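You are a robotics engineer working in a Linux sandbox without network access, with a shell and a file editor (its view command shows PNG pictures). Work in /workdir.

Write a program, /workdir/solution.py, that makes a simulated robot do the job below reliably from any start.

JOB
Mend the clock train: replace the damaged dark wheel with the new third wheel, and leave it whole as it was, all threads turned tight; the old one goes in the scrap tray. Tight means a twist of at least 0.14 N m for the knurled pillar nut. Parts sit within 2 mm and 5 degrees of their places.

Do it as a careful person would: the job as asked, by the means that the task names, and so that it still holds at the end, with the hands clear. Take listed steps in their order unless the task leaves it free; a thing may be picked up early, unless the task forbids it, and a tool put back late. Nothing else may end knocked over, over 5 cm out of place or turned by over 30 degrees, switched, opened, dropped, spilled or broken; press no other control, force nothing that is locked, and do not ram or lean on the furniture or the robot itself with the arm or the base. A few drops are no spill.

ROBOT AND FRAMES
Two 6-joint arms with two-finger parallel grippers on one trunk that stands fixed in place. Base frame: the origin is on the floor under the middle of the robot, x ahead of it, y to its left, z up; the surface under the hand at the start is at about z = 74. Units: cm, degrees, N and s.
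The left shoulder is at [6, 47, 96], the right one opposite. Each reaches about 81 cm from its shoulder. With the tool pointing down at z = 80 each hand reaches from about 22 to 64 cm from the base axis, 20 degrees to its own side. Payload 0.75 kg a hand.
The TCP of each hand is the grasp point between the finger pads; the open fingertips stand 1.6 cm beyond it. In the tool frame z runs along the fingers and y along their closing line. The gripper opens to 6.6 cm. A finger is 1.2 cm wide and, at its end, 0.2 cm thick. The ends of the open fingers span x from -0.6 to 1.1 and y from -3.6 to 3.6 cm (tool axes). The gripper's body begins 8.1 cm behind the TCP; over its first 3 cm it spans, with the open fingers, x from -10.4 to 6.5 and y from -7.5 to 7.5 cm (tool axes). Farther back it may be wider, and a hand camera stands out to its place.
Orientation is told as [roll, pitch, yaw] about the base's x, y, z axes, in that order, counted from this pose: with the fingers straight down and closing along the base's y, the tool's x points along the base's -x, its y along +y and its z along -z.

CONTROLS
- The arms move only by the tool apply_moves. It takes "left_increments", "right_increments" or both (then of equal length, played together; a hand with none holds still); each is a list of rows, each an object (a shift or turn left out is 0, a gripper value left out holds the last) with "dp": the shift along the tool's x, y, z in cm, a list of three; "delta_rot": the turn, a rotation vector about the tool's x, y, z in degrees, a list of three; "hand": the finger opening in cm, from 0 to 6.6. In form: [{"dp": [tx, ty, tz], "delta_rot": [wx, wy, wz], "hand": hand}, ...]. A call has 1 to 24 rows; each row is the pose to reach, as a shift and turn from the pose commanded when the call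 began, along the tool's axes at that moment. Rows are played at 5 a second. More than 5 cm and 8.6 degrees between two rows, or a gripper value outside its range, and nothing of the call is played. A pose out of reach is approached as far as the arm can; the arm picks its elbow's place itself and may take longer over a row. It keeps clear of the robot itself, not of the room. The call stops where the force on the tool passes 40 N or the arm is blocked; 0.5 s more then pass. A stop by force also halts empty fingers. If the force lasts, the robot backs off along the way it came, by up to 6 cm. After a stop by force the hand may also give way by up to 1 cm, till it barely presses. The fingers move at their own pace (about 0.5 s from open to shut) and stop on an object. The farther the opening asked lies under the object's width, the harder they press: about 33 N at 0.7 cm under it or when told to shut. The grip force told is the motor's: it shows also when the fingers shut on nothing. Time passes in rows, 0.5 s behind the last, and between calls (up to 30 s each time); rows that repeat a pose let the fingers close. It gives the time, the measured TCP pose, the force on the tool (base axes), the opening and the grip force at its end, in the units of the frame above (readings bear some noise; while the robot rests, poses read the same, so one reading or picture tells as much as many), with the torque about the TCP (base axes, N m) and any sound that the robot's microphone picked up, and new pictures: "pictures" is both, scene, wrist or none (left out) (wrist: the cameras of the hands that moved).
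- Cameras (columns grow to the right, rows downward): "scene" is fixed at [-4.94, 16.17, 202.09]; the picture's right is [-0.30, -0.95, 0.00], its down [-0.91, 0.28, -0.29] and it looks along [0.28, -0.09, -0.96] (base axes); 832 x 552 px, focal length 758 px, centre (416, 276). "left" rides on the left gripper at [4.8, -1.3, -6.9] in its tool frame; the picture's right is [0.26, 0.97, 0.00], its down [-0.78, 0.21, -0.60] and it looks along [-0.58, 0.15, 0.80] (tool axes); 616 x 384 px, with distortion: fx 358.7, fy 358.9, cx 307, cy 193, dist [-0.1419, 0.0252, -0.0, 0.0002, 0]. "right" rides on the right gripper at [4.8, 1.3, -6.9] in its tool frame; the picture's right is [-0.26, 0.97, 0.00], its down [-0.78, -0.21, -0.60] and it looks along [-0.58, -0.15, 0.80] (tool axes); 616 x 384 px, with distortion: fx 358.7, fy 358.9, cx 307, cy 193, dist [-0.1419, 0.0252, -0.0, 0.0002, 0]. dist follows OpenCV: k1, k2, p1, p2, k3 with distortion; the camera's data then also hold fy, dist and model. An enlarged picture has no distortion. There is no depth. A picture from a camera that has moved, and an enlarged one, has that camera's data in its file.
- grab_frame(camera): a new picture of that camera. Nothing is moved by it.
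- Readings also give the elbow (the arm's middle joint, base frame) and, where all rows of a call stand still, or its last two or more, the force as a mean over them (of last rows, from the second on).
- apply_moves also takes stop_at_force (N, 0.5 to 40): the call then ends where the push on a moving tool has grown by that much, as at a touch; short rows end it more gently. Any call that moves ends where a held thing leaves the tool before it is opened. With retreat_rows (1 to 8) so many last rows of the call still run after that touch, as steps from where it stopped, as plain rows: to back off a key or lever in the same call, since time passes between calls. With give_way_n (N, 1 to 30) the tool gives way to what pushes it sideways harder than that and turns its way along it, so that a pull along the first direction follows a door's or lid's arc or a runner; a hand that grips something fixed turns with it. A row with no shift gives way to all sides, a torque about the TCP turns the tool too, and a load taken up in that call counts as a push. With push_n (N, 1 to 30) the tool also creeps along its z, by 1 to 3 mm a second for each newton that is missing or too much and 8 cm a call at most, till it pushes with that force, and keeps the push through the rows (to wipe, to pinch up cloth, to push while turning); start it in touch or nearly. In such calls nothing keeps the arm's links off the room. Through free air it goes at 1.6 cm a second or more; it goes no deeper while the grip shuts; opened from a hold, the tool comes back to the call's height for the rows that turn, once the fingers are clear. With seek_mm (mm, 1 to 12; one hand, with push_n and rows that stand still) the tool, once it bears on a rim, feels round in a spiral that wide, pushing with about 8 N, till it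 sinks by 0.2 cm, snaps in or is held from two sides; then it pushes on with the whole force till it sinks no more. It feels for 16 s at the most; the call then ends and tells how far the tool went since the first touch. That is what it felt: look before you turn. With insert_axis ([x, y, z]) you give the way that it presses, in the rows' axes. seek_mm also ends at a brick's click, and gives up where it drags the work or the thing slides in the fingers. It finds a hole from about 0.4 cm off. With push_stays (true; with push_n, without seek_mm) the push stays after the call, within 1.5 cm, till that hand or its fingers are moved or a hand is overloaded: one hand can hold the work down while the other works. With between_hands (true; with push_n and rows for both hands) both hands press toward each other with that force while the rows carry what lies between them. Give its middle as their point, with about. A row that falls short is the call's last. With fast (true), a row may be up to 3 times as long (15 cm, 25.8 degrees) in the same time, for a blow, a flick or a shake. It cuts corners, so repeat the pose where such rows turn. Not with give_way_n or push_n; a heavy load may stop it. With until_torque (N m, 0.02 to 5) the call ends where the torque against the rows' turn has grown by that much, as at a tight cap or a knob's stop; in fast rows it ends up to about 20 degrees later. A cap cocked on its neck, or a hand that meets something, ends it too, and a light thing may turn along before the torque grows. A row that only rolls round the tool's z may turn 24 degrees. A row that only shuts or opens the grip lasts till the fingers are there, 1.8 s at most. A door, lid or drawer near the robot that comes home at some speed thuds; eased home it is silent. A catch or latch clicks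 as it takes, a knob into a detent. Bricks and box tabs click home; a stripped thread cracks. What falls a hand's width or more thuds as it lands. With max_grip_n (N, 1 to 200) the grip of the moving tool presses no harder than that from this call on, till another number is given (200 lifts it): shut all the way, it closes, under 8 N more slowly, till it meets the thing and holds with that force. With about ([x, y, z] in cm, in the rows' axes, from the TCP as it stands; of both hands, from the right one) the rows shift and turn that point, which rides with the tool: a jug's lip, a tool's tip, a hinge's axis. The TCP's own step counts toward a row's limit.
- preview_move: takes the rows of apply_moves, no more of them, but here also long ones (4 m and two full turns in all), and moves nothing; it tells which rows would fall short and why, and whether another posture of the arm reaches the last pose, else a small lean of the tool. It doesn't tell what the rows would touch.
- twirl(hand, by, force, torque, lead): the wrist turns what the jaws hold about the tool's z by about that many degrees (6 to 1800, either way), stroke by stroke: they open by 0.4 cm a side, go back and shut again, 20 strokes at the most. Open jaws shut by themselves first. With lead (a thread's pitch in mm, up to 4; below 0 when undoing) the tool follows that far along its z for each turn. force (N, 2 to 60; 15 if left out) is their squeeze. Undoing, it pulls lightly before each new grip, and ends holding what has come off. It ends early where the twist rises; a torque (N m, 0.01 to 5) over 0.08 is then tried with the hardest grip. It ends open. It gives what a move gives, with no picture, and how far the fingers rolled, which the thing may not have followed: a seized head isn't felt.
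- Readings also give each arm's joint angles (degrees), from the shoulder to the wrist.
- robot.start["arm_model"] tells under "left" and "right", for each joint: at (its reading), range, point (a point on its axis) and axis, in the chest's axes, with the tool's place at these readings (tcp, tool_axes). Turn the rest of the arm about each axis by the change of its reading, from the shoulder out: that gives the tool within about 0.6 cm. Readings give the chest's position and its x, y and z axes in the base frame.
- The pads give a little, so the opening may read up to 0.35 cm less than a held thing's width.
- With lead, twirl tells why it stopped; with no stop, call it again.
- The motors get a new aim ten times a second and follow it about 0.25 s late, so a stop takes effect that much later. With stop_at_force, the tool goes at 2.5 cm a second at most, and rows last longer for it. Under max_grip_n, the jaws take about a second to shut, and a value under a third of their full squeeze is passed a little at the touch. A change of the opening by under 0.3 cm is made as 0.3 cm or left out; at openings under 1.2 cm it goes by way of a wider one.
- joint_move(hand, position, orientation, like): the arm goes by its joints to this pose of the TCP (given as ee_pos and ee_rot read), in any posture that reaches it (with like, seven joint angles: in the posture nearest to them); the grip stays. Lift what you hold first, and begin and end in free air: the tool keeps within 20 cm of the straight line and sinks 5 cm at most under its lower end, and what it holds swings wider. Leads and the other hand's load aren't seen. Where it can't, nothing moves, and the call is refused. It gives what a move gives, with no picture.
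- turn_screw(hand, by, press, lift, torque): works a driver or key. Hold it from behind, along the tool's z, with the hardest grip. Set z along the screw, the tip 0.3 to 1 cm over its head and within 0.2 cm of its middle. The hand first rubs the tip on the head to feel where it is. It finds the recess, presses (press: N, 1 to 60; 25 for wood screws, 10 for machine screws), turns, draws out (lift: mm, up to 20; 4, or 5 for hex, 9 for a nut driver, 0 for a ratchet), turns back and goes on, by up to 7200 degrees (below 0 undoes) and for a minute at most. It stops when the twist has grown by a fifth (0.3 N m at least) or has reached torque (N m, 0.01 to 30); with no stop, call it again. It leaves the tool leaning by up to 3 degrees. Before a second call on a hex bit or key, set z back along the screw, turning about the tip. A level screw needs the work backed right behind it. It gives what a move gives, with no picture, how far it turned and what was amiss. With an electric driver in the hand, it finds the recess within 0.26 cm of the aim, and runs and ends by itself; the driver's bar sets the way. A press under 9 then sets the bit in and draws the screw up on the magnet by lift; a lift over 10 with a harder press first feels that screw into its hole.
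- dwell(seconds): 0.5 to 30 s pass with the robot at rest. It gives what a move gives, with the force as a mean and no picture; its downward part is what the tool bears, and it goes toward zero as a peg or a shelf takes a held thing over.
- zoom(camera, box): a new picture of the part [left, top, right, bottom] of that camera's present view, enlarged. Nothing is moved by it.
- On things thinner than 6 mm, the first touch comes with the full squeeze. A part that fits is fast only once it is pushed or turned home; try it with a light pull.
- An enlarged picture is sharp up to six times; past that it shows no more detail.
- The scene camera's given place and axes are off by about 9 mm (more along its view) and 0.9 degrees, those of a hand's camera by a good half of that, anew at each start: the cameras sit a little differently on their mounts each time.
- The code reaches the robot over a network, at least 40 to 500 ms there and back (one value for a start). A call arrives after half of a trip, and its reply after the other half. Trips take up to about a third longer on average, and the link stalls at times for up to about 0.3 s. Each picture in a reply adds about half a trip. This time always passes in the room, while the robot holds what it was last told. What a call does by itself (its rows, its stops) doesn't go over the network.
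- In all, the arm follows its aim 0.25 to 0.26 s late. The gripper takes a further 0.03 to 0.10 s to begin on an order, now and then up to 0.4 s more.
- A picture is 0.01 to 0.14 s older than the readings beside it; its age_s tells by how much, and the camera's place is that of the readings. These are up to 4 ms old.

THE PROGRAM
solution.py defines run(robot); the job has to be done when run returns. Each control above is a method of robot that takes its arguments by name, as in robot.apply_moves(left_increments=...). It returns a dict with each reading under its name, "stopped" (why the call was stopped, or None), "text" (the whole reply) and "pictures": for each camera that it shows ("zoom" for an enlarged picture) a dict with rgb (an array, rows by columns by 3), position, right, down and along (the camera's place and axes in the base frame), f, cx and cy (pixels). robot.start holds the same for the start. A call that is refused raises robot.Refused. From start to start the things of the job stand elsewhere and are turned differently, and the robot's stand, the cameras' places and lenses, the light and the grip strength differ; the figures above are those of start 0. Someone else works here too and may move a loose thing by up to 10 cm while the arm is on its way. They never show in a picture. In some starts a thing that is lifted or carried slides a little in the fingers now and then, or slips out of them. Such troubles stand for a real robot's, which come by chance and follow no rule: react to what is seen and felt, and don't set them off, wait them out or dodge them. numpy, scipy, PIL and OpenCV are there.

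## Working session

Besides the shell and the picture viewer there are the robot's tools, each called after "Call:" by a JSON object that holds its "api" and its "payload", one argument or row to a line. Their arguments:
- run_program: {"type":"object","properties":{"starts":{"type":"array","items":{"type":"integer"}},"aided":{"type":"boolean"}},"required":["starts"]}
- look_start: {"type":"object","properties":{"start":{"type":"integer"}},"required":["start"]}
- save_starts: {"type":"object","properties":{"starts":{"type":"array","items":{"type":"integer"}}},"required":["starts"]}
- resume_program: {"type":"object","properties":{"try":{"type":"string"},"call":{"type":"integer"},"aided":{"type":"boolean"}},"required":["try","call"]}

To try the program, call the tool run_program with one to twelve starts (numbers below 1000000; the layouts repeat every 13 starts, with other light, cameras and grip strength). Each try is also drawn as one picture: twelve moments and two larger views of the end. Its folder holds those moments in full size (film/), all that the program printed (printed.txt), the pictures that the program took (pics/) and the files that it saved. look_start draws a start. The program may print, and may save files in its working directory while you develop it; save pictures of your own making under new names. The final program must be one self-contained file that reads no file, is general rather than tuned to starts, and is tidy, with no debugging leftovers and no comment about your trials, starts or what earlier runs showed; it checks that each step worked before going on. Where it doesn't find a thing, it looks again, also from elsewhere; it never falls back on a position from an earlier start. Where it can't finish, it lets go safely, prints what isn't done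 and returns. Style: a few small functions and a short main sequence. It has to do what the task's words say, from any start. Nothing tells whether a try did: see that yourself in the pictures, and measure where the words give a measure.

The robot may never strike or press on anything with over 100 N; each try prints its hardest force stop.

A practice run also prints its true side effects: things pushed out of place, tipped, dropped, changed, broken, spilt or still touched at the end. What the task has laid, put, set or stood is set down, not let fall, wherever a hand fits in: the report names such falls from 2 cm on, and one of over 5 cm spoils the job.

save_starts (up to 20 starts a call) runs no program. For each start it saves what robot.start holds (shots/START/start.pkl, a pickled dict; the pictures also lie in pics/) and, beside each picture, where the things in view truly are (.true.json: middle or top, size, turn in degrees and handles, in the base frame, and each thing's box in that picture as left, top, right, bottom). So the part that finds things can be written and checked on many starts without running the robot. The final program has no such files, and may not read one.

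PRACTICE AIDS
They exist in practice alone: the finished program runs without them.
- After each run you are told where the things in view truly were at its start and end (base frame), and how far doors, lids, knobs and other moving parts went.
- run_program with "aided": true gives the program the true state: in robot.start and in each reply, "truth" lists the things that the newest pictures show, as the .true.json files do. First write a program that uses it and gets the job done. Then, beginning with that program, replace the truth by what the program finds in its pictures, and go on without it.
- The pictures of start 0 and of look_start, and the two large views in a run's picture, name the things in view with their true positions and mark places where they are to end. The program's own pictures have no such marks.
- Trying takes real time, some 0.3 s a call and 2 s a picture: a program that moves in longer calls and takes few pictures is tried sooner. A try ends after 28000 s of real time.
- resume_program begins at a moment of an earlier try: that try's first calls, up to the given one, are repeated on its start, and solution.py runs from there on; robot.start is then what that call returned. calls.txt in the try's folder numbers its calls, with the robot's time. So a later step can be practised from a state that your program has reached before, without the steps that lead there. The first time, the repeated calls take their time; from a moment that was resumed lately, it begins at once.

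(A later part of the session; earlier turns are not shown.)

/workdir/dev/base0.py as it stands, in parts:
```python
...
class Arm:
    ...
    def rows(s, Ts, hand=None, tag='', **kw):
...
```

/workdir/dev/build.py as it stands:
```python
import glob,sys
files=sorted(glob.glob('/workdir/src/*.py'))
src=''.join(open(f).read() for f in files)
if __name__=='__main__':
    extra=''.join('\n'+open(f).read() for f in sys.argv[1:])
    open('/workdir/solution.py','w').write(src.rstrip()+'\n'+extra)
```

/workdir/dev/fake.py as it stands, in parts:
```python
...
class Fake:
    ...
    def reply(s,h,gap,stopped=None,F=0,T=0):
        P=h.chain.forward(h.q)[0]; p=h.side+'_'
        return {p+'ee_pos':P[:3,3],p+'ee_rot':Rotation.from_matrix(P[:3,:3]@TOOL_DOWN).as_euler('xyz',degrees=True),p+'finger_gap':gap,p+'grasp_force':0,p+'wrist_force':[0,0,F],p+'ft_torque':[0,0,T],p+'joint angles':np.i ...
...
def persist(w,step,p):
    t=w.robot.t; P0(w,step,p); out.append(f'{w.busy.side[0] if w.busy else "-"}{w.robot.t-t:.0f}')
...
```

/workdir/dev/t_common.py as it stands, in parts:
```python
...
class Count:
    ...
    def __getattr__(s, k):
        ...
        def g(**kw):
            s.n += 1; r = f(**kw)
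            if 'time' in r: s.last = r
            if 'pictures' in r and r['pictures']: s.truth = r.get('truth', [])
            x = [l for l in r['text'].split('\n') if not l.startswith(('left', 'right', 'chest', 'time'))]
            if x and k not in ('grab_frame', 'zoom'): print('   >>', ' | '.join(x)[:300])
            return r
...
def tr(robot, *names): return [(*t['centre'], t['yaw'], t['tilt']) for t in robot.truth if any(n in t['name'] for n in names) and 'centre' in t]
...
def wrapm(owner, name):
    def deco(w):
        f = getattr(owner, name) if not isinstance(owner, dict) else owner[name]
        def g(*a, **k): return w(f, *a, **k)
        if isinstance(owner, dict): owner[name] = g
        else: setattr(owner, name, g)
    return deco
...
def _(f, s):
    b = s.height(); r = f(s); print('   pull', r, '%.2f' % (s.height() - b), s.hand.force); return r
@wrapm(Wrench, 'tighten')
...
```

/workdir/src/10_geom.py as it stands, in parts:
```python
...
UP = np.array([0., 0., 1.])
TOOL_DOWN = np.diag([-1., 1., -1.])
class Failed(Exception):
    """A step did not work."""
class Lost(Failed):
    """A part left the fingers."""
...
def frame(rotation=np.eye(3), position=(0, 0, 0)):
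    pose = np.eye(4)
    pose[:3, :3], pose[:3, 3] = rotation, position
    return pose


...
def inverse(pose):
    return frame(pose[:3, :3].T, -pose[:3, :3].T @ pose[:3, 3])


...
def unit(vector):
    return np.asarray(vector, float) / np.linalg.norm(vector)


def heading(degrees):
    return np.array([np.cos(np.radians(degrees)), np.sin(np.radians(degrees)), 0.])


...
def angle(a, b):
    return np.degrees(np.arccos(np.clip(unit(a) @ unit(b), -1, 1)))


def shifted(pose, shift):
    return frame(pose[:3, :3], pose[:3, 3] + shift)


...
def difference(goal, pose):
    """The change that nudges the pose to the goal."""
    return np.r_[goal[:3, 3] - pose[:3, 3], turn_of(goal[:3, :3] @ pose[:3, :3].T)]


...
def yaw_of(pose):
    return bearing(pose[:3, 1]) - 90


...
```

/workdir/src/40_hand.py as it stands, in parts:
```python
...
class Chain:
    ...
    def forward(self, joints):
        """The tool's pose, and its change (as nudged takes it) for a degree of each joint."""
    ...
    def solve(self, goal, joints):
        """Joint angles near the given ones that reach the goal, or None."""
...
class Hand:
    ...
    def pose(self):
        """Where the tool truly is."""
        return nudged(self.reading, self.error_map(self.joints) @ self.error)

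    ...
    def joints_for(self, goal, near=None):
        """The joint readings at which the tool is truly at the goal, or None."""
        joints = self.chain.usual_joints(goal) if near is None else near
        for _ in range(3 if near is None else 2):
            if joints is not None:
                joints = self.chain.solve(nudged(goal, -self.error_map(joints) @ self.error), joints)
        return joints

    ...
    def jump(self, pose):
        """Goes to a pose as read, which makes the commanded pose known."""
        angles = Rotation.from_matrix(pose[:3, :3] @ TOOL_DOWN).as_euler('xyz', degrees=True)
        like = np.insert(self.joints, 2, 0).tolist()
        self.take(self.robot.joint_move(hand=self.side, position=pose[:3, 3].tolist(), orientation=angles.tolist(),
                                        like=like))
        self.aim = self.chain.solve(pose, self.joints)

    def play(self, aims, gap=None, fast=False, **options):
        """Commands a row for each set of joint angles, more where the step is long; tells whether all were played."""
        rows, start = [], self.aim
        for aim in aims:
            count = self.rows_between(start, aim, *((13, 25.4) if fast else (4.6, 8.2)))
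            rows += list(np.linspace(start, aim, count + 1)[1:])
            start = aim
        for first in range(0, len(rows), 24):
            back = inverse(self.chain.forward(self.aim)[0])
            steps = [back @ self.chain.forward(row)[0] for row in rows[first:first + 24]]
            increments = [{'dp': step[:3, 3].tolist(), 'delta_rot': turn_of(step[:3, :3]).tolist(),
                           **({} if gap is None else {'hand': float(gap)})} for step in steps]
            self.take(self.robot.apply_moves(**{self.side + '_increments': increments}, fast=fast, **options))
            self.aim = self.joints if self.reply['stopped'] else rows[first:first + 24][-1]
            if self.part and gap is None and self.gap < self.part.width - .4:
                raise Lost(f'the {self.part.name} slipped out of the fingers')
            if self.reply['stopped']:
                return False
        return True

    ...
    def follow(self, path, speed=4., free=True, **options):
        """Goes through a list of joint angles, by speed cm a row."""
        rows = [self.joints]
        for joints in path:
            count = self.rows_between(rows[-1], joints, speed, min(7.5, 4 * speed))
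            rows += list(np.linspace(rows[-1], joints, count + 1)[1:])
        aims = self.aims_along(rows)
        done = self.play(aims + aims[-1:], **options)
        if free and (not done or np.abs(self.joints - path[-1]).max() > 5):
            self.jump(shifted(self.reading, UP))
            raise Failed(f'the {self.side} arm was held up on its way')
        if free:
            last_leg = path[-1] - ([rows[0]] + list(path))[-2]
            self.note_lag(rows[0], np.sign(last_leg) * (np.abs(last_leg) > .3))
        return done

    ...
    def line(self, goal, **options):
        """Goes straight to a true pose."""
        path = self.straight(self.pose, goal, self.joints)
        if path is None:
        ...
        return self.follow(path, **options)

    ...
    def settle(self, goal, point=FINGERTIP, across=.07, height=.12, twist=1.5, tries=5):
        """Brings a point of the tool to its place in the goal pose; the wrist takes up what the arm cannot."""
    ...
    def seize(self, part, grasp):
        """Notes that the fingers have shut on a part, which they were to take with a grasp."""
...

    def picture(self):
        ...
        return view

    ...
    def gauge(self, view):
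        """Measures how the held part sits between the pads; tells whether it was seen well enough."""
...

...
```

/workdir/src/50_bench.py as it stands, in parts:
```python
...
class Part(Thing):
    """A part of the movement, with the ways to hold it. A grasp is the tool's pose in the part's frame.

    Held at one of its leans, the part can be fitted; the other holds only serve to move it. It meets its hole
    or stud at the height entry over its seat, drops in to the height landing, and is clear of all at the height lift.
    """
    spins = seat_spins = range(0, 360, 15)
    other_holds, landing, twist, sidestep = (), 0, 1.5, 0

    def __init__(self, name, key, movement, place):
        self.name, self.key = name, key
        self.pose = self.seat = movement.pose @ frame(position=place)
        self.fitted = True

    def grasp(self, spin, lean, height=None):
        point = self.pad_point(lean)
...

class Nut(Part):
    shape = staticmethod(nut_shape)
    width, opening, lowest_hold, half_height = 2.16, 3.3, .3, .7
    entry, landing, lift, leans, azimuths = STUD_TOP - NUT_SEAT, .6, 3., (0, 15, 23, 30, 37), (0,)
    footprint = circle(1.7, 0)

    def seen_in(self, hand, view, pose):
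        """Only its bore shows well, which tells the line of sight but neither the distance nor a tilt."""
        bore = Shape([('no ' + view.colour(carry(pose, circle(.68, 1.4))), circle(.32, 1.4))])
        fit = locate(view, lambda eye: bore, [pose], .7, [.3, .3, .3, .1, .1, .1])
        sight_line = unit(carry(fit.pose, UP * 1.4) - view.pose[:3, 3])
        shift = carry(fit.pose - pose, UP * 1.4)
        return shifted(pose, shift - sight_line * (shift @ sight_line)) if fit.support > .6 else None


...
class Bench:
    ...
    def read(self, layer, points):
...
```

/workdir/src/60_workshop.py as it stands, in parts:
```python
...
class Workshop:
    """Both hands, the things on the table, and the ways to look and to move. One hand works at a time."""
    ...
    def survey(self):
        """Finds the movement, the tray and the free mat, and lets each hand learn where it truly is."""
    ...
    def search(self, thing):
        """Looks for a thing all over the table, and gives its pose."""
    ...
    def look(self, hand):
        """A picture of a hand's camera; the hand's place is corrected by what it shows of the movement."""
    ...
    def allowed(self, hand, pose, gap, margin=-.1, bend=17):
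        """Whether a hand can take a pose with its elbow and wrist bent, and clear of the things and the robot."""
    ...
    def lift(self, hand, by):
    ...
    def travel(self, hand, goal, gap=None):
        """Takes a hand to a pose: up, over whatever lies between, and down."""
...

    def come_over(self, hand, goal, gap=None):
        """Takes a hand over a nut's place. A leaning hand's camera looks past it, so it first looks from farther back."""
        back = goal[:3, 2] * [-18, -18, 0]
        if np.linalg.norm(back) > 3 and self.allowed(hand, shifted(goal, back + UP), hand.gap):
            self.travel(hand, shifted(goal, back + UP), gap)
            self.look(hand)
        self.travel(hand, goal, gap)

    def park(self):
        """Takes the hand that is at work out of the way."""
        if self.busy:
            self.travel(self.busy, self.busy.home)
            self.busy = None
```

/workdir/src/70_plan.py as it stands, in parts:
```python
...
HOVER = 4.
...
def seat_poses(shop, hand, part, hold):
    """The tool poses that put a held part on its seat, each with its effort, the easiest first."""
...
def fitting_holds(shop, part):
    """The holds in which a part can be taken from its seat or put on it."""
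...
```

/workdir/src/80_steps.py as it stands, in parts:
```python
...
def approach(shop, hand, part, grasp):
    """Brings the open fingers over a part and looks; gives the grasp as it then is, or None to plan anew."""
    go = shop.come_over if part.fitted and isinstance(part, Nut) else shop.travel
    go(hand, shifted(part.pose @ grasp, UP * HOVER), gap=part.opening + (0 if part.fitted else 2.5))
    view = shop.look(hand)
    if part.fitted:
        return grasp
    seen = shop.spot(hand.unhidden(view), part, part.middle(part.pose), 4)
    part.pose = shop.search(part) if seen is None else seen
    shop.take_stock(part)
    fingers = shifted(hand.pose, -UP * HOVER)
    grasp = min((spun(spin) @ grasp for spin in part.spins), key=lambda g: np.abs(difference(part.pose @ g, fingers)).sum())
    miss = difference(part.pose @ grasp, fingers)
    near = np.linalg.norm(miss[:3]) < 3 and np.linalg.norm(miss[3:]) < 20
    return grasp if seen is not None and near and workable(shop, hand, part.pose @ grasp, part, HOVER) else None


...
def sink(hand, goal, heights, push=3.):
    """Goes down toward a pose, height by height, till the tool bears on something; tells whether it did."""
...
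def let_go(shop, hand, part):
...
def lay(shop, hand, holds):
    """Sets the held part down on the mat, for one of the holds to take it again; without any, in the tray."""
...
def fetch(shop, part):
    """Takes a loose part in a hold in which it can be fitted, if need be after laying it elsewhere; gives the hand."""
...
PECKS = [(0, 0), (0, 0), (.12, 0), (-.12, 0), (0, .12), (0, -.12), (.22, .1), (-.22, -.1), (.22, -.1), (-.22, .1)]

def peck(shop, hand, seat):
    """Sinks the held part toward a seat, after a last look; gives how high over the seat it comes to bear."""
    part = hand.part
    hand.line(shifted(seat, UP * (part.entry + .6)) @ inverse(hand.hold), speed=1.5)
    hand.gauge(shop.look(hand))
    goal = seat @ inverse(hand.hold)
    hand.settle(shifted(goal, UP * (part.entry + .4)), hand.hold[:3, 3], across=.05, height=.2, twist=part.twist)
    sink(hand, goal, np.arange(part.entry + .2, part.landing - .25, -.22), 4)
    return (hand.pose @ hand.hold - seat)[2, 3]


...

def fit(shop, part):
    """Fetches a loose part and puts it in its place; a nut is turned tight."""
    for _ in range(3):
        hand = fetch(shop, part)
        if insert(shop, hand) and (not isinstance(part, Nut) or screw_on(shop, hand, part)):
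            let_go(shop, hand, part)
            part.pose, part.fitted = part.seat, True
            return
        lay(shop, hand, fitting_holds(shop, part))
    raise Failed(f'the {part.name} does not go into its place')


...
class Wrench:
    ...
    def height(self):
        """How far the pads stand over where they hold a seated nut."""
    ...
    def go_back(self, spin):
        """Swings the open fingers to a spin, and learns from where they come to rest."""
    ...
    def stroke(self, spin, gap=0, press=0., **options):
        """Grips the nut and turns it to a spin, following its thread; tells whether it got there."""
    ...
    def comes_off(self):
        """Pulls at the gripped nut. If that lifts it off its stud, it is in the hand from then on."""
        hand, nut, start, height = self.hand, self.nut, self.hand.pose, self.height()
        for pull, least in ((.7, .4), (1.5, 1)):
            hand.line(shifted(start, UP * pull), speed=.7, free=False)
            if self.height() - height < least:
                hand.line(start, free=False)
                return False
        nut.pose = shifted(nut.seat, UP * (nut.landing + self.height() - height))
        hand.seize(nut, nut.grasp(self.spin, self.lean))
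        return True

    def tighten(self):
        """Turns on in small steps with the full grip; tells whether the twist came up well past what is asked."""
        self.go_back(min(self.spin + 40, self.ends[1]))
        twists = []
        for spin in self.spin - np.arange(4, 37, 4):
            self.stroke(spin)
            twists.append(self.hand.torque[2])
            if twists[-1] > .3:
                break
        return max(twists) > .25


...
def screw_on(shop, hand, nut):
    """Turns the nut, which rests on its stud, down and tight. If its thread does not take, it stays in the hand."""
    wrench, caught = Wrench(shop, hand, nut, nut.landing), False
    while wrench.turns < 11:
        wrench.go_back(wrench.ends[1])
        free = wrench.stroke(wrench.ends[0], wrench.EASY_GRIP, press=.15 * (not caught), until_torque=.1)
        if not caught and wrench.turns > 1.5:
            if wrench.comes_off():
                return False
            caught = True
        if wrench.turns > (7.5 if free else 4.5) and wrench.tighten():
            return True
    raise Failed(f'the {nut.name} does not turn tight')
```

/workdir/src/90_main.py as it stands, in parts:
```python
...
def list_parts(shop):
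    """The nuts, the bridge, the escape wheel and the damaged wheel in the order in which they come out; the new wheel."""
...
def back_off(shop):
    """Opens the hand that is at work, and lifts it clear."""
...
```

```bash
cd /workdir
python3 - <<'EOF'
import re
p='/workdir/src/40_hand.py'; s=open(p).read()
s=s.replace("""            self.aim = self.joints if self.reply['stopped'] else rows[first:first + 24][-1]
            if self.part and gap is None and self.gap < self.part.width - .4:
                raise Lost(f'the {self.part.name} slipped out of the fingers')
            if self.reply['stopped']:
                return False
""","""            self.aim, stopped = rows[first:first + 24][-1], self.reply['stopped']
            if stopped or 'push_n' in options:
                self.jump(self.chain.forward(self.joints + self.lag.mean(0))[0])
            if self.part and gap is None and self.gap < self.part.width - .4:
                raise Lost(f'the {self.part.name} slipped out of the fingers')
            if stopped:
                return False
""")
s=s.replace("""            self.jump(shifted(self.reading, UP))
            raise Failed(f'the {self.side} arm was held up on its way')""","""            self.jump(self.chain.forward(self.joints + self.lag.mean(0))[0])
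            raise Failed(f'the {self.side} arm was held up on its way')""")
s=s.replace("self.jump(self.chain.forward(self.joints + self.lag.mean(0))[0])","self.stay()")
s=s.replace("""    def play(self, aims,""",'''    def stay(self):
        """Makes the commanded pose known again, as one that leaves the joints where they are."""
        self.jump(self.chain.forward(self.joints + self.lag.mean(0))[0])

    def play(self, aims,''')
open(p,'w').write(s)

p='/workdir/src/80_steps.py'; s=open(p).read()
a=s.index("def peck("); b=s.index("def fit(")
s=s[:a]+'''def line_up(shop, hand, seat, across):
    """Brings the held part just over a seat, after a last look; gives the tool's pose with the part on it."""
    part = hand.part
    hand.line(shifted(seat, UP * (part.entry + .7)) @ inverse(hand.hold), speed=1.5)
    hand.gauge(shop.look(hand))
    goal = seat @ inverse(hand.hold)
    hand.settle(shifted(goal, UP * (part.entry + .45)), hand.hold[:3, 3], across, height=.2, twist=part.twist)
    return goal


def peck(shop, hand, seat):
    """Sinks the held part toward a seat; gives how high over the seat it comes to bear."""
    sink(hand, line_up(shop, hand, seat, .05), np.arange(hand.part.entry + .2, -.25, -.22), 4)
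    return (hand.pose @ hand.hold - seat)[2, 3]


def find_holes(shop, hand, seat):
    """Lowers the held wheel or bridge, here and there, till it goes in; tells whether it did.

    The camera tells little of how far off the part is. The first touch beside the hole makes up for that.
    """
    part = hand.part
    ways = np.array([heading(yaw_of(hand.pose) + quarter) for quarter in (0, 90)])
    for count, offset in enumerate(PECKS):
        rise = peck(shop, hand, shifted(seat, offset @ ways))
        if rise < .3:
            return True
        if count == 0 and abs(rise - part.entry) < .35:
            sight_line = hand.pose[:3, :3] @ (hand.hold - hand.mount)[:3, 3]
            seat = shifted(seat, sight_line * (rise - part.entry) / sight_line[2])
        hand.line(shifted(hand.pose, UP * (part.entry + .5 - rise)), speed=.5, free=False)
    return False


def find_stud(shop, hand, seat):
    """Feels the held nut onto its stud; tells whether it sits there. The arm yields outward as it presses."""
    nut, inward = hand.part, unit((hand.chain.shoulder - seat[:3, 3]) * [1, 1, 0])
    goal = line_up(shop, hand, shifted(seat, .15 * inward), .08)
    hand.line(shifted(goal, UP * (nut.entry + .1)), speed=.3, free=False)
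    sank = not hand.play([hand.aim] * 2, push_n=5, seek_mm=4, insert_axis=(-hand.reading[2, :3]).tolist())
    miss = (hand.pose @ hand.hold - seat)[:3, 3]
    return sank and np.linalg.norm(miss[:2]) < .45 and 0 < miss[2] < nut.entry - .1


def insert(shop, hand):
    """Lowers the held part till it is in its hole or on its studs, and keeps hold of it; tells whether it went in."""
    part = hand.part
    goal = next(seat_poses(shop, hand, part, hand.hold), (None, None))[1]
    if goal is None:
        return False
    seat, aside = goal @ hand.hold, part.sidestep * shop.movement.pose[:3, 0]
    shop.come_over(hand, part, shifted(goal, aside + UP * part.lift))
    hand.gauge(shop.look(hand))
    hand.line(shifted(seat, aside + UP * (part.entry + 1.2)) @ inverse(hand.hold), speed=1.5)
    if (find_stud if isinstance(part, Nut) else find_holes)(shop, hand, seat):
        return True
    shop.lift(hand, part.lift - (hand.pose @ hand.hold - seat)[2, 3])
    return False


'''+s[b:]
s=s.replace("""    go = shop.come_over if part.fitted and isinstance(part, Nut) else shop.travel
    go(hand, shifted(part.pose @ grasp, UP * HOVER), gap=""","""    shop.come_over(hand, part, shifted(part.pose @ grasp, UP * HOVER), gap=""")
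a=s.index("        for pull, least in"); b=s.index("    def tighten")
s=s[:a]+'''        for pull in (.8, 1.4, 2):
            hand.line(shifted(start, UP * pull), speed=.7, free=False)
            if self.height() - height > .5:
                nut.pose = shifted(nut.seat, UP * (nut.landing + self.height() - height))
                hand.seize(nut, nut.grasp(self.spin, self.lean))
                return True
            if hand.force[2] < -9:
                break
        hand.line(start, free=False)
        return False

'''+s[b:]
s=s.replace("""    while wrench.turns < 11:
        wrench.go_back(wrench.ends[1])
""","""    wrench.stroke(max(wrench.spin - 90, wrench.ends[0]), press=.2)
    while wrench.turns < 11:
        wrench.go_back(wrench.ends[1])
""")
open(p,'w').write(s)

p='/workdir/src/60_workshop.py'; s=open(p).read()
a=s.index("    def come_over"); b=s.index("    def park")
s=s[:a]+'''    def come_over(self, hand, part, goal, gap=None):
        """Takes a hand over a part's place. Leaning over a stud, its camera sees little, so it first looks from farther back."""
        back = shifted(goal, goal[:3, 2] * [-18, -18, 0] + UP)
        on_stud = isinstance(part, Nut) and (part.fitted or hand.part is part)
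        if on_stud and angle(goal[:3, 2], -UP) > 10 and self.allowed(hand, back, hand.gap):
            self.travel(hand, back, gap)
            self.look(hand)
        self.travel(hand, goal, gap)

'''+s[b:]
open(p,'w').write(s)
p='/workdir/src/50_bench.py'; s=open(p).read()
s=s.replace("other_holds, landing, twist, sidestep = (), 0, 1.5, 0","other_holds, twist, sidestep = (), 1.5, 0")
s=s.replace("""It meets its hole
    or stud at the height entry over its seat, drops in to the height landing, and is clear of all at the height lift.""","""It meets its hole
    or stud at the height entry over its seat, and is clear of all at the height lift.""")
s=s.replace("class Nut(Part):\n",'class Nut(Part):\n    """It drops over its stud to the height landing, where the thread begins."""\n')
open(p,'w').write(s)
EOF
cat > dev/t12.py <<'EOF'
OFFSET = [0, 0]
@wrapm(globals(), 'line_up')
def _(f, w, h, seat, across):
    out = unit((seat[:3, 3] - h.chain.shoulder) * [1, 1, 0])
    return f(w, h, shifted(seat, OFFSET[0] * out + OFFSET[1] * np.cross(UP, out)), across)

def run(robot):
    robot = Count(robot); shop = Workshop(robot); shop.survey(); parts = list_parts(shop)
    nut = max(parts[:2], key=lambda n: fitting_holds(shop, n)[0][0]); print(nut.name, [h[2] for h in fitting_holds(shop, nut)])
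    persist(shop, take_out, nut)
    hand = fetch(shop, nut)
    offsets = ((0, 0), (.15, 0), (-.2, 0), (0, .2), (0, -.2), (0, 0))
    for i, offset in enumerate(offsets):
        OFFSET[:] = offset; print('== offset', offset)
        try:
            if hand.part is None: hand = fetch(shop, nut)
            if not insert(shop, hand): lay(shop, hand, fitting_holds(shop, nut))
            elif i < len(offsets) - 1:
                hand.line(shifted(hand.pose, UP * 1.5), speed=.7, free=False); shop.lift(hand, 1)
            else:
                print('== screw', screw_on(shop, hand, nut)); let_go(shop, hand, nut)
        except Lost as e:
            print('LOST', e); back_off(shop); nut.pose = shop.search(nut)
    hand.picture()
EOF
cat >> dev/t_common.py <<'EOF'
@wrapm(Hand, 'play')
def _(f, h, aims, *a, **k):
    if 'seek_mm' not in k: return f(h, aims, *a, **k)
    out = unit((h.part.seat[:3, 3] - h.chain.shoulder) * [1, 1, 0]); B = np.array([out, np.cross(UP, out), UP])
    where = lambda: B @ (h.pose @ h.hold - h.part.seat)[:3, 3]
    print(' SEEK from', where(), 'F', h.force, 'lag', (h.aim - h.joints)[:3]); t = h.robot.last['time']; h.robot.went = None
    r = f(h, aims, *a, **k); h.robot.grab_frame(camera=h.side)
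    print('   touch', where() - B @ h.robot.went if h.robot.went else None, 'end', where(), 'dt %.1f' % (h.robot.last['time'] - t), 'stopped', not r, 'F', h.force, tr(h.robot, 'nut')); return r
@wrapm(Hand, 'stay')
def _(f, h):
    p, t = h.pose, h.robot.last['time']; f(h); print('   stay', difference(h.pose, p)[:3], 'dt %.1f' % (h.robot.last['time'] - t), 'F', h.force)
EOF
python3 - <<'EOF'
p='/workdir/dev/t_common.py'; s=open(p).read()
s=s.replace("""            if x and k not in""","""            if 'first touch: ' in r['text']: s.went = eval(r['text'].split('first touch: ')[1].split(']')[0] + ']')
            if x and k not in""").replace("' | '.join(x)[:300]","' | '.join(x).replace('; the commanded pose is now the measured one', '')[:200]")
s=s.replace("""    b = s.height(); r = f(s); print('   pull', r, '%.2f' % (s.height() - b), s.hand.force); return r""","""    b = s.height(); log = []; line = s.hand.line
    def spy(*a, **k): line(*a, **k); log.append('%.2f/%.0fN' % (s.height() - b, s.hand.force[2]))
    s.hand.line = spy
    try: r = f(s)
    finally: del s.hand.line
    print('   pull', r, log); return r""")
open(p,'w').write(s)
EOF
sed -n 1,200p dev/fake.py | cut -c1-200
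```

```text
"""Offline run of the whole program on a kinematic fake robot (no pictures)."""
exec(open('/workdir/dev/env.py').read())
import traceback
class Fake:
    class Refused(Exception): pass
    def __init__(s): s.t=0; s.n=0
    def reply(s,h,gap,stopped=None,F=0,T=0):
        P=h.chain.forward(h.q)[0]; p=h.side+'_'
        return {p+'ee_pos':P[:3,3],p+'ee_rot':Rotation.from_matrix(P[:3,:3]@TOOL_DOWN).as_euler('xyz',degrees=True),p+'finger_gap':gap,p+'grasp_force':0,p+'wrist_force':[0,0,F],p+'ft_torque':[0,0,T],p
    def apply_moves(s,left_increments=None,right_increments=None,fast=False,until_torque=None):
        rows=left_increments or right_increments; h=[h for h in s.w.hands if h.side==('left' if left_increments else 'right')][0]
        A=h.chain.forward(h.aim)[0]; q=h.aim; s.t+=.2*len(rows)+.7; s.n+=1; prev=np.eye(4); y0=yaw_of(h.pose); dy=0
        for r in rows:
            S=frame(turn(r['delta_rot']),r['dp']); d=difference(S,prev); prev=S
            assert np.linalg.norm(d[:3])<(15 if fast else 5) and np.linalg.norm(d[3:])<(25.8 if fast else 8.6),d
            q=h.chain.solve(A@S,q); assert q is not None
            y1=yaw_of(h.pose_at(q)); dy+=wrap(y1-y0); y0=y1
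        h.q=q; gap=rows[-1].get('hand',h.gap); tip=carry(h.pose_at(q),FINGERTIP); T=0; stop=None
        if 'hand' in rows[-1]:
            near=min(s.w.parts,key=lambda p:np.linalg.norm(p.middle(p.pose)-tip)+9*(p.name=='new wheel' and s.w.parts[4].fitted)) if s.w.parts else None
            nuts=[p for p in s.w.parts[:2] if np.linalg.norm(p.middle(p.seat)-tip)<2]
            if nuts and nuts[0].fitted or nuts and h.part is None: near=nuts[0]
            gap=max(gap,near.width-.07) if near else gap
            if nuts and gap<2.2:
                n=nuts[0]; n.u=min(max(getattr(n,'u',0)+dy/360,0),6.1)
                if n.u==0 and dy<0: T=.31; stop='torque' if until_torque else None
        elif h.part is None and 2<gap<2.2:
            n=[p for p in s.w.parts[:2] if np.linalg.norm(p.middle(p.seat)-tip)<3]
            if n and n[0].u<6.1: h.q=h.joints
        F=0
        if h.part and h.part.name!='x':
            P=h.pose_at(q)@h.hold; low=carry(P,h.part.feet)[:,2].min()
            if low<74.0: F=6
            if isinstance(h.part,Nut) and not h.part.fitted and np.linalg.norm((P-h.part.seat)[:2,3])<1:
                top=1.0 if np.linalg.norm((P-h.part.seat)[:2,3])>.1 else .65; r=P[2,3]-h.part.seat[2,3]
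                if r<top: F=6; h.q=h.joints_for(shifted(h.pose_at(q),UP*(top-r)),q)
        return s.reply(h,gap,stop,F,T)
Hand.picture=lambda h: type('V',(),dict(share=lambda *a:1))(); Hand.sight=lambda *a:True; Hand.gauge=lambda *a:True; Hand.unhidden=lambda h,v:v; Hand.note_lag=lambda *a:None
Workshop.spot=lambda w,v,t,p,r:t.pose; Workshop.review=lambda w:w.park(); Workshop.survey=lambda w:None
def load(s):
    r=('014' if s==2 else '015')+f'_start{s}'; w,new=loadck(r+'/found'); m=w.movement
    w.bench=Bench(kv(K(r,6 if s==9 else 5)),m.pose); w.parts=[]
    w.tray.pose=spun(bearing(w.tray.pose[:3,0]),(*w.tray.pose[:2,3],74))
    def search(w,t): return t.grounded(new.pose,t.middle(new.pose)+UP*100)
    Workshop.search=search; f=Fake(); f.w=w; w.robot=f
    for h in w.hands: h.robot=f; h.lag*=0; h.aim=h.q=h.joints; h.home=tool_pose(h.chain.shoulder+(38,0,13),0,0)
    return w,f
W=Workshop; P0=persist
def persist(w,step,p):
    t=w.robot.t; P0(w,step,p); out.append(f'{w.busy.side[0] if w.busy else "-"}{w.robot.t-t:.0f}')
for s in [int(a) for a in sys.argv[1:]] or range(13):
    Workshop=W; w,f=load(s); Workshop=lambda r:w; out=[]; t=time.time()
    try: run(f)
    except Exception: traceback.print_exc(limit=-4)
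    print(s,'sim %.0f calls %d cpu %.0f'%(f.t,f.n,time.time()-t),*out,flush=True)
```

```bash
cd /workdir; python3 - <<'EOF'
p='/workdir/dev/fake.py'; s=open(p).read()
s=s.replace("""    def apply_moves(s,left_increments=None,right_increments=None,fast=False,until_torque=None):
""","""    def joint_move(s,hand,position,orientation,like):
        h=[h for h in s.w.hands if h.side==hand][0]; s.t+=1; s.n+=1; T=h.torque[2]
        h.q=h.chain.solve(frame(Rotation.from_euler('xyz',orientation,degrees=True).as_matrix()@TOOL_DOWN,position),h.joints); return s.reply(h,h.gap)
    def apply_moves(s,left_increments=None,right_increments=None,fast=False,until_torque=None,push_n=None,seek_mm=None,insert_axis=None):
        if seek_mm:
            h=s.w.busy; P=h.pose@h.hold; h.q=h.joints_for(shifted(h.pose,h.part.seat[:3,3]+UP*.6-P[:3,3]),h.joints); s.t+=10; h.part.u=6.1
            return s.reply(h,h.gap,'sank')
""")
open(p,'w').write(s)
EOF
python3 dev/fake.py 0 2 7 2>&1 | tail -12; python3 dev/build.py dev/t_common.py dev/t12.py
```

```text
0 sim 569 calls 242 cpu 14 l81 r86 l25 l21 -34 l53 l28 l29 r102 l102
2 sim 672 calls 323 cpu 11 r146 r80 r18 r21 -30 r60 r29 r29 r95 r160
7 sim 614 calls 273 cpu 12 r121 r80 r18 r25 -31 r35 r33 r29 r95 r143
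```

Call:
{"api": "run_program", "payload": {
  "starts": [5,2,11,7],
  "aided": true
}}

```text
start 5: the program crashed; ended at 157 s after 73 calls; force stops 0; side effects: ct nut0 is still touched; picture: runs/021_start5/film.png
truly, at the start (base frame, cm): spring barrel middle [38.5, -1.8, 78.9], turned -90.0 degrees; centre wheel middle [38.5, -5.5, 78.9], turned -90.0 degrees; third wheel middle [33.7, 23.4, 75.7], turned 78.0 degrees; escape wheel middle [38.5, -11.6, 78.9], turned -90.0 degrees; train bridge middle [38.5, -6.0, 81.8], turned -90.0 degrees; knurled pillar nut middle [38.5, 2.7, 82.7], turned -90.0 degrees; knurled pillar nut middle [38.5, -14.7, 82.7], turned -90.0 degrees; damaged dark wheel middle [38.5, -8.8, 78.9], turned -90.0 degrees; scrap top [35.5, -26.5, 74.4], turned -90.0 degrees; wheel block middle [36.0, 13.0, 75.0], turned -90.0 degrees; scrap tray middle [35.5, -26.5, 75.2], turned -90.0 degrees; sweep hand middle [25.5, 33.5, 76.1], turned -90.0 degrees; long clock hand middle [25.9, 39.0, 76.0], turned -90.0 degrees; leaflet middle [65.5, -8.2, 87.3], turned -99.0 degrees; hands board middle [25.7, 43.0, 75.0], turned -90.0 degrees; short clock hand middle [25.0, 44.5, 76.0], turned -90.0 degrees
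truly, at the end (base frame, cm): spring barrel middle [38.5, -1.8, 78.9], turned -90.0 degrees; centre wheel middle [38.5, -5.5, 78.9], turned -90.0 degrees; third wheel middle [33.7, 23.4, 75.7], turned 78.0 degrees; escape wheel middle [38.5, -11.6, 78.9], turned -90.0 degrees; train bridge middle [38.5, -6.0, 81.8], turned -90.0 degrees; knurled pillar nut middle [38.4, 2.8, 84.3], turned -28.0 degrees; knurled pillar nut middle [38.5, -14.7, 82.7], turned -90.0 degrees; damaged dark wheel middle [38.5, -8.8, 78.9], turned -90.0 degrees; scrap top [35.5, -26.5, 74.4], turned -90.0 degrees; wheel block middle [36.0, 13.0, 75.0], turned -90.0 degrees; leaflet middle [65.5, -8.2, 87.3], turned -99.0 degrees; scrap tray middle [35.5, -26.5, 75.2], turned -90.0 degrees; sweep hand middle [25.5, 33.5, 76.1], turned -90.0 degrees; long clock hand middle [25.9, 39.0, 76.0], turned -90.0 degrees; glazed clock bezel middle [42.0, 44.5, 74.7], turned -90.0 degrees; hands board middle [25.7, 43.0, 75.0], turned -90.0 degrees
take_out0 call 57 t 136.5
  sight k9 l t 139.9 True [ 0.02 -0.02  0.02  0.39  0.3  -0.01] sup 0.97 n 418 sd [0.02 0.02 0.03]
  spot k10 first pillar nut True [29.92 -2.57 75.23] az -1 tilt 0 sup 0.91 n 59 cpu 0.0
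  settle False [-0.01  0.02  0.11] [ 0.12 -0.26 -0.12] dt 3.0
  sight k11 l t 150.7 True [-0.02 -0.    0.05 -0.01  0.03  0.08] sup 0.96 n 239 sd [0.02 0.03 0.05]
  gauge True [-0.02 -0.01 -0.01 -0.   -0.   -0.  ] at [ 0.22 -0.01  2.02] sup 0.89 n 16 tilt 0.3 [(30.4, -0.7, 78.6, -28.0, 0), (38.5, -14.7, 82.7, -90.0, 0)]
CHECKPOINT held0 call 68 t 150.7
== offset (0, 0)
  sight k12 l t 153.5 True [ 0.02  0.01 -0.11 -0.01 -0.36 -0.1 ] sup 0.83 n 209 sd [0.04 0.05 0.04]
  gauge True [ 0.01  0.    0.    0.   -0.    0.  ] at [ 0.23 -0.01  2.02] sup 0.95 n 18 tilt 0.3 [(38.6, 2.7, 85.7, -28.0, 0), (38.5, -14.7, 82.7, -90.0, 0)]
  sight k13 l t 156.3 True [ 0.   -0.02 -0.01 -0.03 -0.01 -0.01] sup 0.86 n 210 sd [0.05 0.05 0.04]
  gauge True [ 0.  0. -0.  0. -0. -0.] at [ 0.23 -0.01  2.02] sup 0.89 n 17 tilt 0.1 [(38.4, 2.7, 84.3, -28.0, 1), (38.5, -14.7, 82.7, -90.0, 0)]
Traceback (most recent call last):
  File "solution.py", line 1829, in run
    if not insert(shop, hand): lay(shop, hand, fitting_holds(shop, nut))
           ~~~~~~^^^^^^^^^^^^
  File "solution.py", line 1493, in insert
    if (find_stud if isinstance(part, Nut) else find_holes)(shop, hand, seat):
       ~~~~~~~~~~~~~~~~~~~~~~~~~~~~~~~~~~~~~~~~~~~~~~~~~~~~^^^^^^^^^^^^^^^^^^
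  File "solution.py", line 1476, in find_stud
    goal = line_up(shop, hand, shifted(seat, .15 * inward), .08)
  File "solution.py", line 1737, in g
    def g(*a, **k): return w(f, *a, **k)
                           ~^^^^^^^^^^^^
  File "solution.py", line 1817, in _
    return f(w, h, shifted(seat, OFFSET[0] * out + OFFSET[1] * np.cross(UP, out)), across)
  File "solution.py", line 1445, in line_up
    hand.settle(shifted(goal, UP * (part.entry + .45)), hand.hold[:3, 3], across, height=.2, twist=part.twist)
    ~~~~~~~~~~~^^^^^^^^^^^^^^^^^^^^^^^^^^^^^^^^^^^^^^^^^^^^^^^^^^^^^^^^^^^^^^^^^^^^^^^^^^^^^^^^^^^^^^^^^^^^^^^
  File "solution.py", line 1737, in g
    def g(*a, **k): return w(f, *a, **k)
                           ~^^^^^^^^^^^^
TypeError: _() takes from 3 to 4 positional arguments but 5 were given

start 2: the program crashed; ended at 208 s after 118 calls; force stops 0; side effects: ct nut0 is still touched; picture: runs/021_start2/film.png
truly, at the start (base frame, cm): spring barrel middle [54.2, -7.3, 78.9], turned -135.0 degrees; centre wheel middle [51.6, -9.9, 78.9], turned -135.0 degrees; third wheel middle [50.6, 18.2, 75.7], turned 56.0 degrees; escape wheel middle [47.3, -14.2, 78.9], turned -135.0 degrees; train bridge middle [51.3, -10.3, 81.8], turned -135.0 degrees; knurled pillar nut middle [57.4, -4.1, 82.7], turned -135.0 degrees; knurled pillar nut middle [45.1, -16.4, 82.7], turned -135.0 degrees; damaged dark wheel middle [49.3, -12.2, 78.9], turned -135.0 degrees; scrap top [34.6, -22.6, 74.4], turned -135.0 degrees; scrap tray middle [34.6, -22.6, 75.2], turned -135.0 degrees; wheel block middle [55.6, 10.5, 75.0], turned -129.0 degrees; leaflet middle [72.5, -24.0, 87.3], turned -151.0 degrees
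truly, at the end (base frame, cm): spring barrel middle [54.2, -7.3, 78.9], turned -135.0 degrees; centre wheel middle [51.6, -9.9, 78.9], turned -135.0 degrees; third wheel middle [50.6, 18.2, 75.7], turned 56.0 degrees; escape wheel middle [47.3, -14.2, 78.9], turned -135.0 degrees; train bridge middle [51.3, -10.3, 81.8], turned -135.0 degrees; knurled pillar nut middle [57.5, -4.2, 84.1], turned -106.0 degrees; knurled pillar nut middle [45.1, -16.4, 82.7], turned -135.0 degrees; damaged dark wheel middle [49.3, -12.2, 78.9], turned -135.0 degrees; scrap top [34.6, -22.6, 74.4], turned -135.0 degrees; wheel block middle [55.6, 10.5, 75.0], turned -129.0 degrees; leaflet middle [72.5, -24.0, 87.3], turned -151.0 degrees; scrap tray middle [34.6, -22.6, 75.2], turned -135.0 degrees; sweep hand middle [70.0, 26.9, 76.1], turned -135.0 degrees; long clock hand middle [74.1, 30.5, 76.0], turned -135.0 degrees; glazed clock bezel middle [89.4, 23.0, 74.7], turned -135.0 degrees; hands board middle [76.9, 33.4, 75.0], turned -135.0 degrees
.08 -0.02 -0.02 -0.01  0.17 -0.09] sup 0.73 n 208 sd [0.1  0.08 0.06]
  spot k11 first pillar nut True [46.26 -5.77 74.79] az -0 tilt 0 sup 0.88 n 56 cpu 0.0
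  settle True [ 0.07 -0.06 -0.04] [ 0.18  0.27 -0.25] dt 0.0
  sight k12 r t 201.5 True [ 0.02 -0.02  0.03  0.01 -0.06 -0.02] sup 0.73 n 152 sd [0.11 0.11 0.04]
  gauge False [0. 0. 0. 0. 0. 0.] at [0.65 0.   2.  ] sup 0.27 n 4 tilt 0.5 [(45.7, -4.0, 78.8, -121.0, 1), (45.1, -16.4, 82.7, -135.0, 0)]
CHECKPOINT held0 call 111 t 201.5
== offset (0, 0)
  sight k13 r t 203.9 True [ 0.09 -0.03  0.   -0.12 -0.24 -0.17] sup 0.78 n 183 sd [0.04 0.04 0.05]
  sight k14 r t 206.1 True [-0.05  0.08  0.08  0.03  0.17  0.2 ] sup 0.92 n 54 sd [0.08 0.08 0.06]
  gauge False [0. 0. 0. 0. 0. 0.] at [0.65 0.   2.  ] sup 0.19 n 3 tilt 1.2 [(57.2, -4.4, 85.1, -106.0, 1), (45.1, -16.4, 82.7, -135.0, 0)]
  sight k15 r t 208.3 True [-0.02  0.01  0.03 -0.09  0.07  0.08] sup 0.85 n 51 sd [0.07 0.07 0.05]
  gauge False [0. 0. 0. 0. 0. 0.] at [0.65 0.   2.  ] sup 0.43 n 6 tilt 0.3 [(57.5, -4.2, 84.1, -106.0, 1), (45.1, -16.4, 82.7, -135.0, 0)]
Traceback (most recent call last):
  File "solution.py", line 1829, in run
    if not insert(shop, hand): lay(shop, hand, fitting_holds(shop, nut))
           ~~~~~~^^^^^^^^^^^^
  File "solution.py", line 1493, in insert
    if (find_stud if isinstance(part, Nut) else find_holes)(shop, hand, seat):
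       ~~~~~~~~~~~~~~~~~~~~~~~~~~~~~~~~~~~~~~~~~~~~~~~~~~~~^^^^^^^^^^^^^^^^^^
  File "solution.py", line 1476, in find_stud
    goal = line_up(shop, hand, shifted(seat, .15 * inward), .08)
  File "solution.py", line 1737, in g
    def g(*a, **k): return w(f, *a, **k)
                           ~^^^^^^^^^^^^
  File "solution.py", line 1817, in _
    return f(w, h, shifted(seat, OFFSET[0] * out + OFFSET[1] * np.cross(UP, out)), across)
  File "solution.py", line 1445, in line_up
    hand.settle(shifted(goal, UP * (part.entry + .45)), hand.hold[:3, 3], across, height=.2, twist=part.twist)
    ~~~~~~~~~~~^^^^^^^^^^^^^^^^^^^^^^^^^^^^^^^^^^^^^^^^^^^^^^^^^^^^^^^^^^^^^^^^^^^^^^^^^^^^^^^^^^^^^^^^^^^^^^^
  File "solution.py", line 1737, in g
    def g(*a, **k): return w(f, *a, **k)
                           ~^^^^^^^^^^^^
TypeError: _() takes from 3 to 4 positional arguments but 5 were given

start 11: the program crashed; ended at 160 s after 66 calls; force stops 0; side effects: ct nut0 is still touched; picture: runs/021_start11/film.png
truly, at the start (base frame, cm): spring barrel middle [38.5, 8.2, 78.9], turned -90.0 degrees; centre wheel middle [38.5, 4.5, 78.9], turned -90.0 degrees; third wheel middle [43.9, 7.4, 76.9], turned 176.0 degrees; escape wheel middle [38.5, -1.6, 78.9], turned -90.0 degrees; train bridge middle [38.5, 4.0, 81.8], turned -90.0 degrees; knurled pillar nut middle [38.5, 12.7, 82.7], turned -90.0 degrees; knurled pillar nut middle [38.5, -4.7, 82.7], turned -90.0 degrees; damaged dark wheel middle [38.5, 1.3, 78.9], turned -90.0 degrees; scrap top [35.5, -16.5, 74.4], turned -90.0 degrees; wheel block middle [36.0, 23.0, 75.0], turned -90.0 degrees; scrap tray middle [35.5, -16.5, 75.2], turned -90.0 degrees; leaflet middle [62.0, 15.7, 87.3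], turned -85.0 degrees; sweep hand middle [25.5, 43.5, 76.1], turned -90.0 degrees; long clock hand middle [25.8, 49.0, 76.0], turned -90.0 degrees
truly, at the end (base frame, cm): spring barrel middle [38.5, 8.2, 78.9], turned -90.0 degrees; centre wheel middle [38.5, 4.5, 78.9], turned -90.0 degrees; third wheel middle [43.9, 7.4, 76.9], turned 176.0 degrees; escape wheel middle [38.5, -1.6, 78.9], turned -90.0 degrees; train bridge middle [38.5, 4.0, 81.8], turned -90.0 degrees; knurled pillar nut middle [38.3, 12.9, 84.2], turned -14.0 degrees; knurled pillar nut middle [38.5, -4.7, 82.7], turned -90.0 degrees; damaged dark wheel middle [38.5, 1.3, 78.9], turned -90.0 degrees; scrap top [35.5, -16.5, 74.4], turned -90.0 degrees; wheel block middle [36.0, 23.0, 75.0], turned -90.0 degrees; leaflet middle [62.0, 15.7, 87.3], turned -85.0 degrees; scrap tray middle [35.5, -16.5, 75.2], turned -90.0 degrees; sweep hand middle [25.5, 43.5, 76.1], turned -90.0 degrees; long clock hand middle [25.8, 49.0, 76.0], turned -90.0 degrees; glazed clock bezel middle [42.0, 54.5, 74.7], turned -90.0 degrees; hands board middle [25.7, 53.0, 75.0], turned -90.0 degrees
CHECKPOINT take_out0 call 50 t 137.7
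  sight k9 l t 141.2 True [ 0.04 -0.03  0.04  0.07  0.18  0.08] sup 0.97 n 313 sd [0.04 0.06 0.04]
  spot k10 first pillar nut True [31.46  5.11 75.28] az -1 tilt 0 sup 0.88 n 59 cpu 0.1
  settle False [ 0.03 -0.04  0.14] [-0.26 -0.03 -0.24] dt 3.2
  sight k11 l t 153.1 True [-0.02  0.02  0.06  0.14  0.08 -0.  ] sup 0.83 n 221 sd [0.06 0.09 0.05]
  gauge True [-0.06 -0.   -0.03  0.    0.    0.  ] at [ 0.3 -0.   2. ] sup 0.85 n 17 tilt 0.3 [(29.4, 4.6, 78.4, -31.0, 0), (38.5, -4.7, 82.7, -90.0, 0)]
CHECKPOINT held0 call 61 t 153.1
== offset (0, 0)
  sight k12 l t 156.4 True [ 0.04  0.09 -0.2  -0.14 -0.37 -0.09] sup 0.76 n 165 sd [0.05 0.06 0.07]
  gauge True [-0.  0. -0. -0. -0. -0.] at [0.3 0.  2. ] sup 0.85 n 17 tilt 0.4 [(38.6, 12.8, 85.2, -15.0, 0), (38.5, -4.7, 82.7, -90.0, 0)]
  sight k13 l t 159.6 True [ 0.   -0.01 -0.01 -0.02 -0.02 -0.08] sup 0.82 n 166 sd [0.06 0.06 0.06]
  gauge True [ 0.01 -0.01  0.    0.    0.   -0.  ] at [ 0.31 -0.01  2.  ] sup 0.85 n 17 tilt 0.2 [(38.3, 12.9, 84.2, -14.0, 0), (38.5, -4.7, 82.7, -90.0, 0)]
Traceback (most recent call last):
  File "solution.py", line 1829, in run
    if not insert(shop, hand): lay(shop, hand, fitting_holds(shop, nut))
           ~~~~~~^^^^^^^^^^^^
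  File "solution.py", line 1493, in insert
    if (find_stud if isinstance(part, Nut) else find_holes)(shop, hand, seat):
       ~~~~~~~~~~~~~~~~~~~~~~~~~~~~~~~~~~~~~~~~~~~~~~~~~~~~^^^^^^^^^^^^^^^^^^
  File "solution.py", line 1476, in find_stud
    goal = line_up(shop, hand, shifted(seat, .15 * inward), .08)
  File "solution.py", line 1737, in g
    def g(*a, **k): return w(f, *a, **k)
                           ~^^^^^^^^^^^^
  File "solution.py", line 1817, in _
    return f(w, h, shifted(seat, OFFSET[0] * out + OFFSET[1] * np.cross(UP, out)), across)
  File "solution.py", line 1445, in line_up
    hand.settle(shifted(goal, UP * (part.entry + .45)), hand.hold[:3, 3], across, height=.2, twist=part.twist)
    ~~~~~~~~~~~^^^^^^^^^^^^^^^^^^^^^^^^^^^^^^^^^^^^^^^^^^^^^^^^^^^^^^^^^^^^^^^^^^^^^^^^^^^^^^^^^^^^^^^^^^^^^^^
  File "solution.py", line 1737, in g
    def g(*a, **k): return w(f, *a, **k)
                           ~^^^^^^^^^^^^
TypeError: _() takes from 3 to 4 positional arguments but 5 were given

start 7: the program crashed; ended at 195 s after 89 calls; force stops 0; side effects: ct nut0 is still touched; picture: runs/021_start7/film.png
truly, at the start (base frame, cm): spring barrel middle [50.7, -10.8, 78.9], turned -135.0 degrees; centre wheel middle [48.1, -13.5, 78.9], turned -135.0 degrees; third wheel middle [42.4, -2.4, 75.7], turned -130.0 degrees; escape wheel middle [43.8, -17.8, 78.9], turned -135.0 degrees; train bridge middle [47.7, -13.8, 81.8], turned -135.0 degrees; knurled pillar nut middle [53.9, -7.6, 82.7], turned -135.0 degrees; knurled pillar nut middle [41.6, -19.9, 82.7], turned -135.0 degrees; damaged dark wheel middle [45.8, -15.8, 78.9], turned -135.0 degrees; scrap top [36.9, -27.3, 74.4], turned 47.0 degrees; scrap tray middle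 [36.9, -27.3, 75.2], turned 47.0 degrees; wheel block middle [59.4, 1.4, 75.0], turned -135.0 degrees; leaflet middle [73.2, -25.6, 87.3], turned -136.0 degrees; sweep hand middle [66.5, 23.3, 76.1], turned -135.0 degrees
truly, at the end (base frame, cm): spring barrel middle [50.7, -10.8, 78.9], turned -135.0 degrees; centre wheel middle [48.1, -13.5, 78.9], turned -135.0 degrees; third wheel middle [42.4, -2.4, 75.7], turned -130.0 degrees; escape wheel middle [43.8, -17.8, 78.9], turned -135.0 degrees; train bridge middle [47.7, -13.8, 81.8], turned -135.0 degrees; knurled pillar nut middle [53.5, -7.9, 84.1], turned -133.0 degrees; knurled pillar nut middle [41.6, -19.9, 82.7], turned -135.0 degrees; damaged dark wheel middle [45.8, -15.8, 78.9], turned -135.0 degrees; scrap top [36.9, -27.3, 74.4], turned 47.0 degrees; wheel block middle [59.4, 1.4, 75.0], turned -135.0 degrees; leaflet middle [73.2, -25.6, 87.3], turned -136.0 degrees; scrap tray middle [36.9, -27.3, 75.2], turned 47.0 degrees; sweep hand middle [66.5, 23.3, 76.1], turned -135.0 degrees; glazed clock bezel middle [85.9, 19.4, 74.7], turned -135.0 degrees; hands board middle [73.3, 29.9, 75.0], turned -135.0 degrees
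7 0.03]
  spot k11 first pillar nut True [43.29 -8.51 75.07] az -2 tilt 0 sup 0.85 n 55 cpu 0.0
  settle True [ 0.06 -0.02 -0.01] [ 0.36 -0.18  0.01] dt 0.0
  sight k12 r t 187.0 True [-0.01 -0.01  0.01 -0.03  0.16  0.06] sup 0.90 n 188 sd [0.09 0.08 0.04]
  gauge True [-0.03 -0.04 -0.03  0.    0.   -0.  ] at [ 0.41 -0.04  2.02] sup 1.00 n 16 tilt 0.5 [(40.9, -8.9, 78.8, -151.0, 0), (41.6, -19.9, 82.7, -135.0, 0)]
CHECKPOINT held0 call 82 t 187.0
== offset (0, 0)
  sight k13 r t 189.9 True [ 0.25  0.05 -0.16 -0.15 -0.8   0.21] sup 0.79 n 247 sd [0.03 0.03 0.03]
  sight k14 r t 192.1 True [-0.09  0.02  0.   -0.07  0.13  0.06] sup 0.79 n 89 sd [0.03 0.02 0.05]
  gauge True [ 0.   -0.01  0.   -0.    0.    0.  ] at [ 0.41 -0.05  2.02] sup 0.94 n 15 tilt 1.5 [(53.2, -8.2, 84.9, -133.0, 2), (41.6, -19.9, 82.7, -135.0, 0)]
  sight k15 r t 194.8 True [-0.01  0.01 -0.01 -0.04  0.02  0.05] sup 0.78 n 88 sd [0.03 0.02 0.04]
  gauge True [-0.   -0.01 -0.    0.    0.   -0.  ] at [ 0.41 -0.06  2.02] sup 1.00 n 16 tilt 0.3 [(53.5, -7.9, 84.1, -133.0, 1), (41.6, -19.9, 82.7, -135.0, 0)]
Traceback (most recent call last):
  File "solution.py", line 1829, in run
    if not insert(shop, hand): lay(shop, hand, fitting_holds(shop, nut))
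           ~~~~~~^^^^^^^^^^^^
  File "solution.py", line 1493, in insert
    if (find_stud if isinstance(part, Nut) else find_holes)(shop, hand, seat):
       ~~~~~~~~~~~~~~~~~~~~~~~~~~~~~~~~~~~~~~~~~~~~~~~~~~~~^^^^^^^^^^^^^^^^^^
  File "solution.py", line 1476, in find_stud
    goal = line_up(shop, hand, shifted(seat, .15 * inward), .08)
  File "solution.py", line 1737, in g
    def g(*a, **k): return w(f, *a, **k)
                           ~^^^^^^^^^^^^
  File "solution.py", line 1817, in _
    return f(w, h, shifted(seat, OFFSET[0] * out + OFFSET[1] * np.cross(UP, out)), across)
  File "solution.py", line 1445, in line_up
    hand.settle(shifted(goal, UP * (part.entry + .45)), hand.hold[:3, 3], across, height=.2, twist=part.twist)
    ~~~~~~~~~~~^^^^^^^^^^^^^^^^^^^^^^^^^^^^^^^^^^^^^^^^^^^^^^^^^^^^^^^^^^^^^^^^^^^^^^^^^^^^^^^^^^^^^^^^^^^^^^^
  File "solution.py", line 1737, in g
    def g(*a, **k): return w(f, *a, **k)
                           ~^^^^^^^^^^^^
TypeError: _() takes from 3 to 4 positional arguments but 5 were given
```

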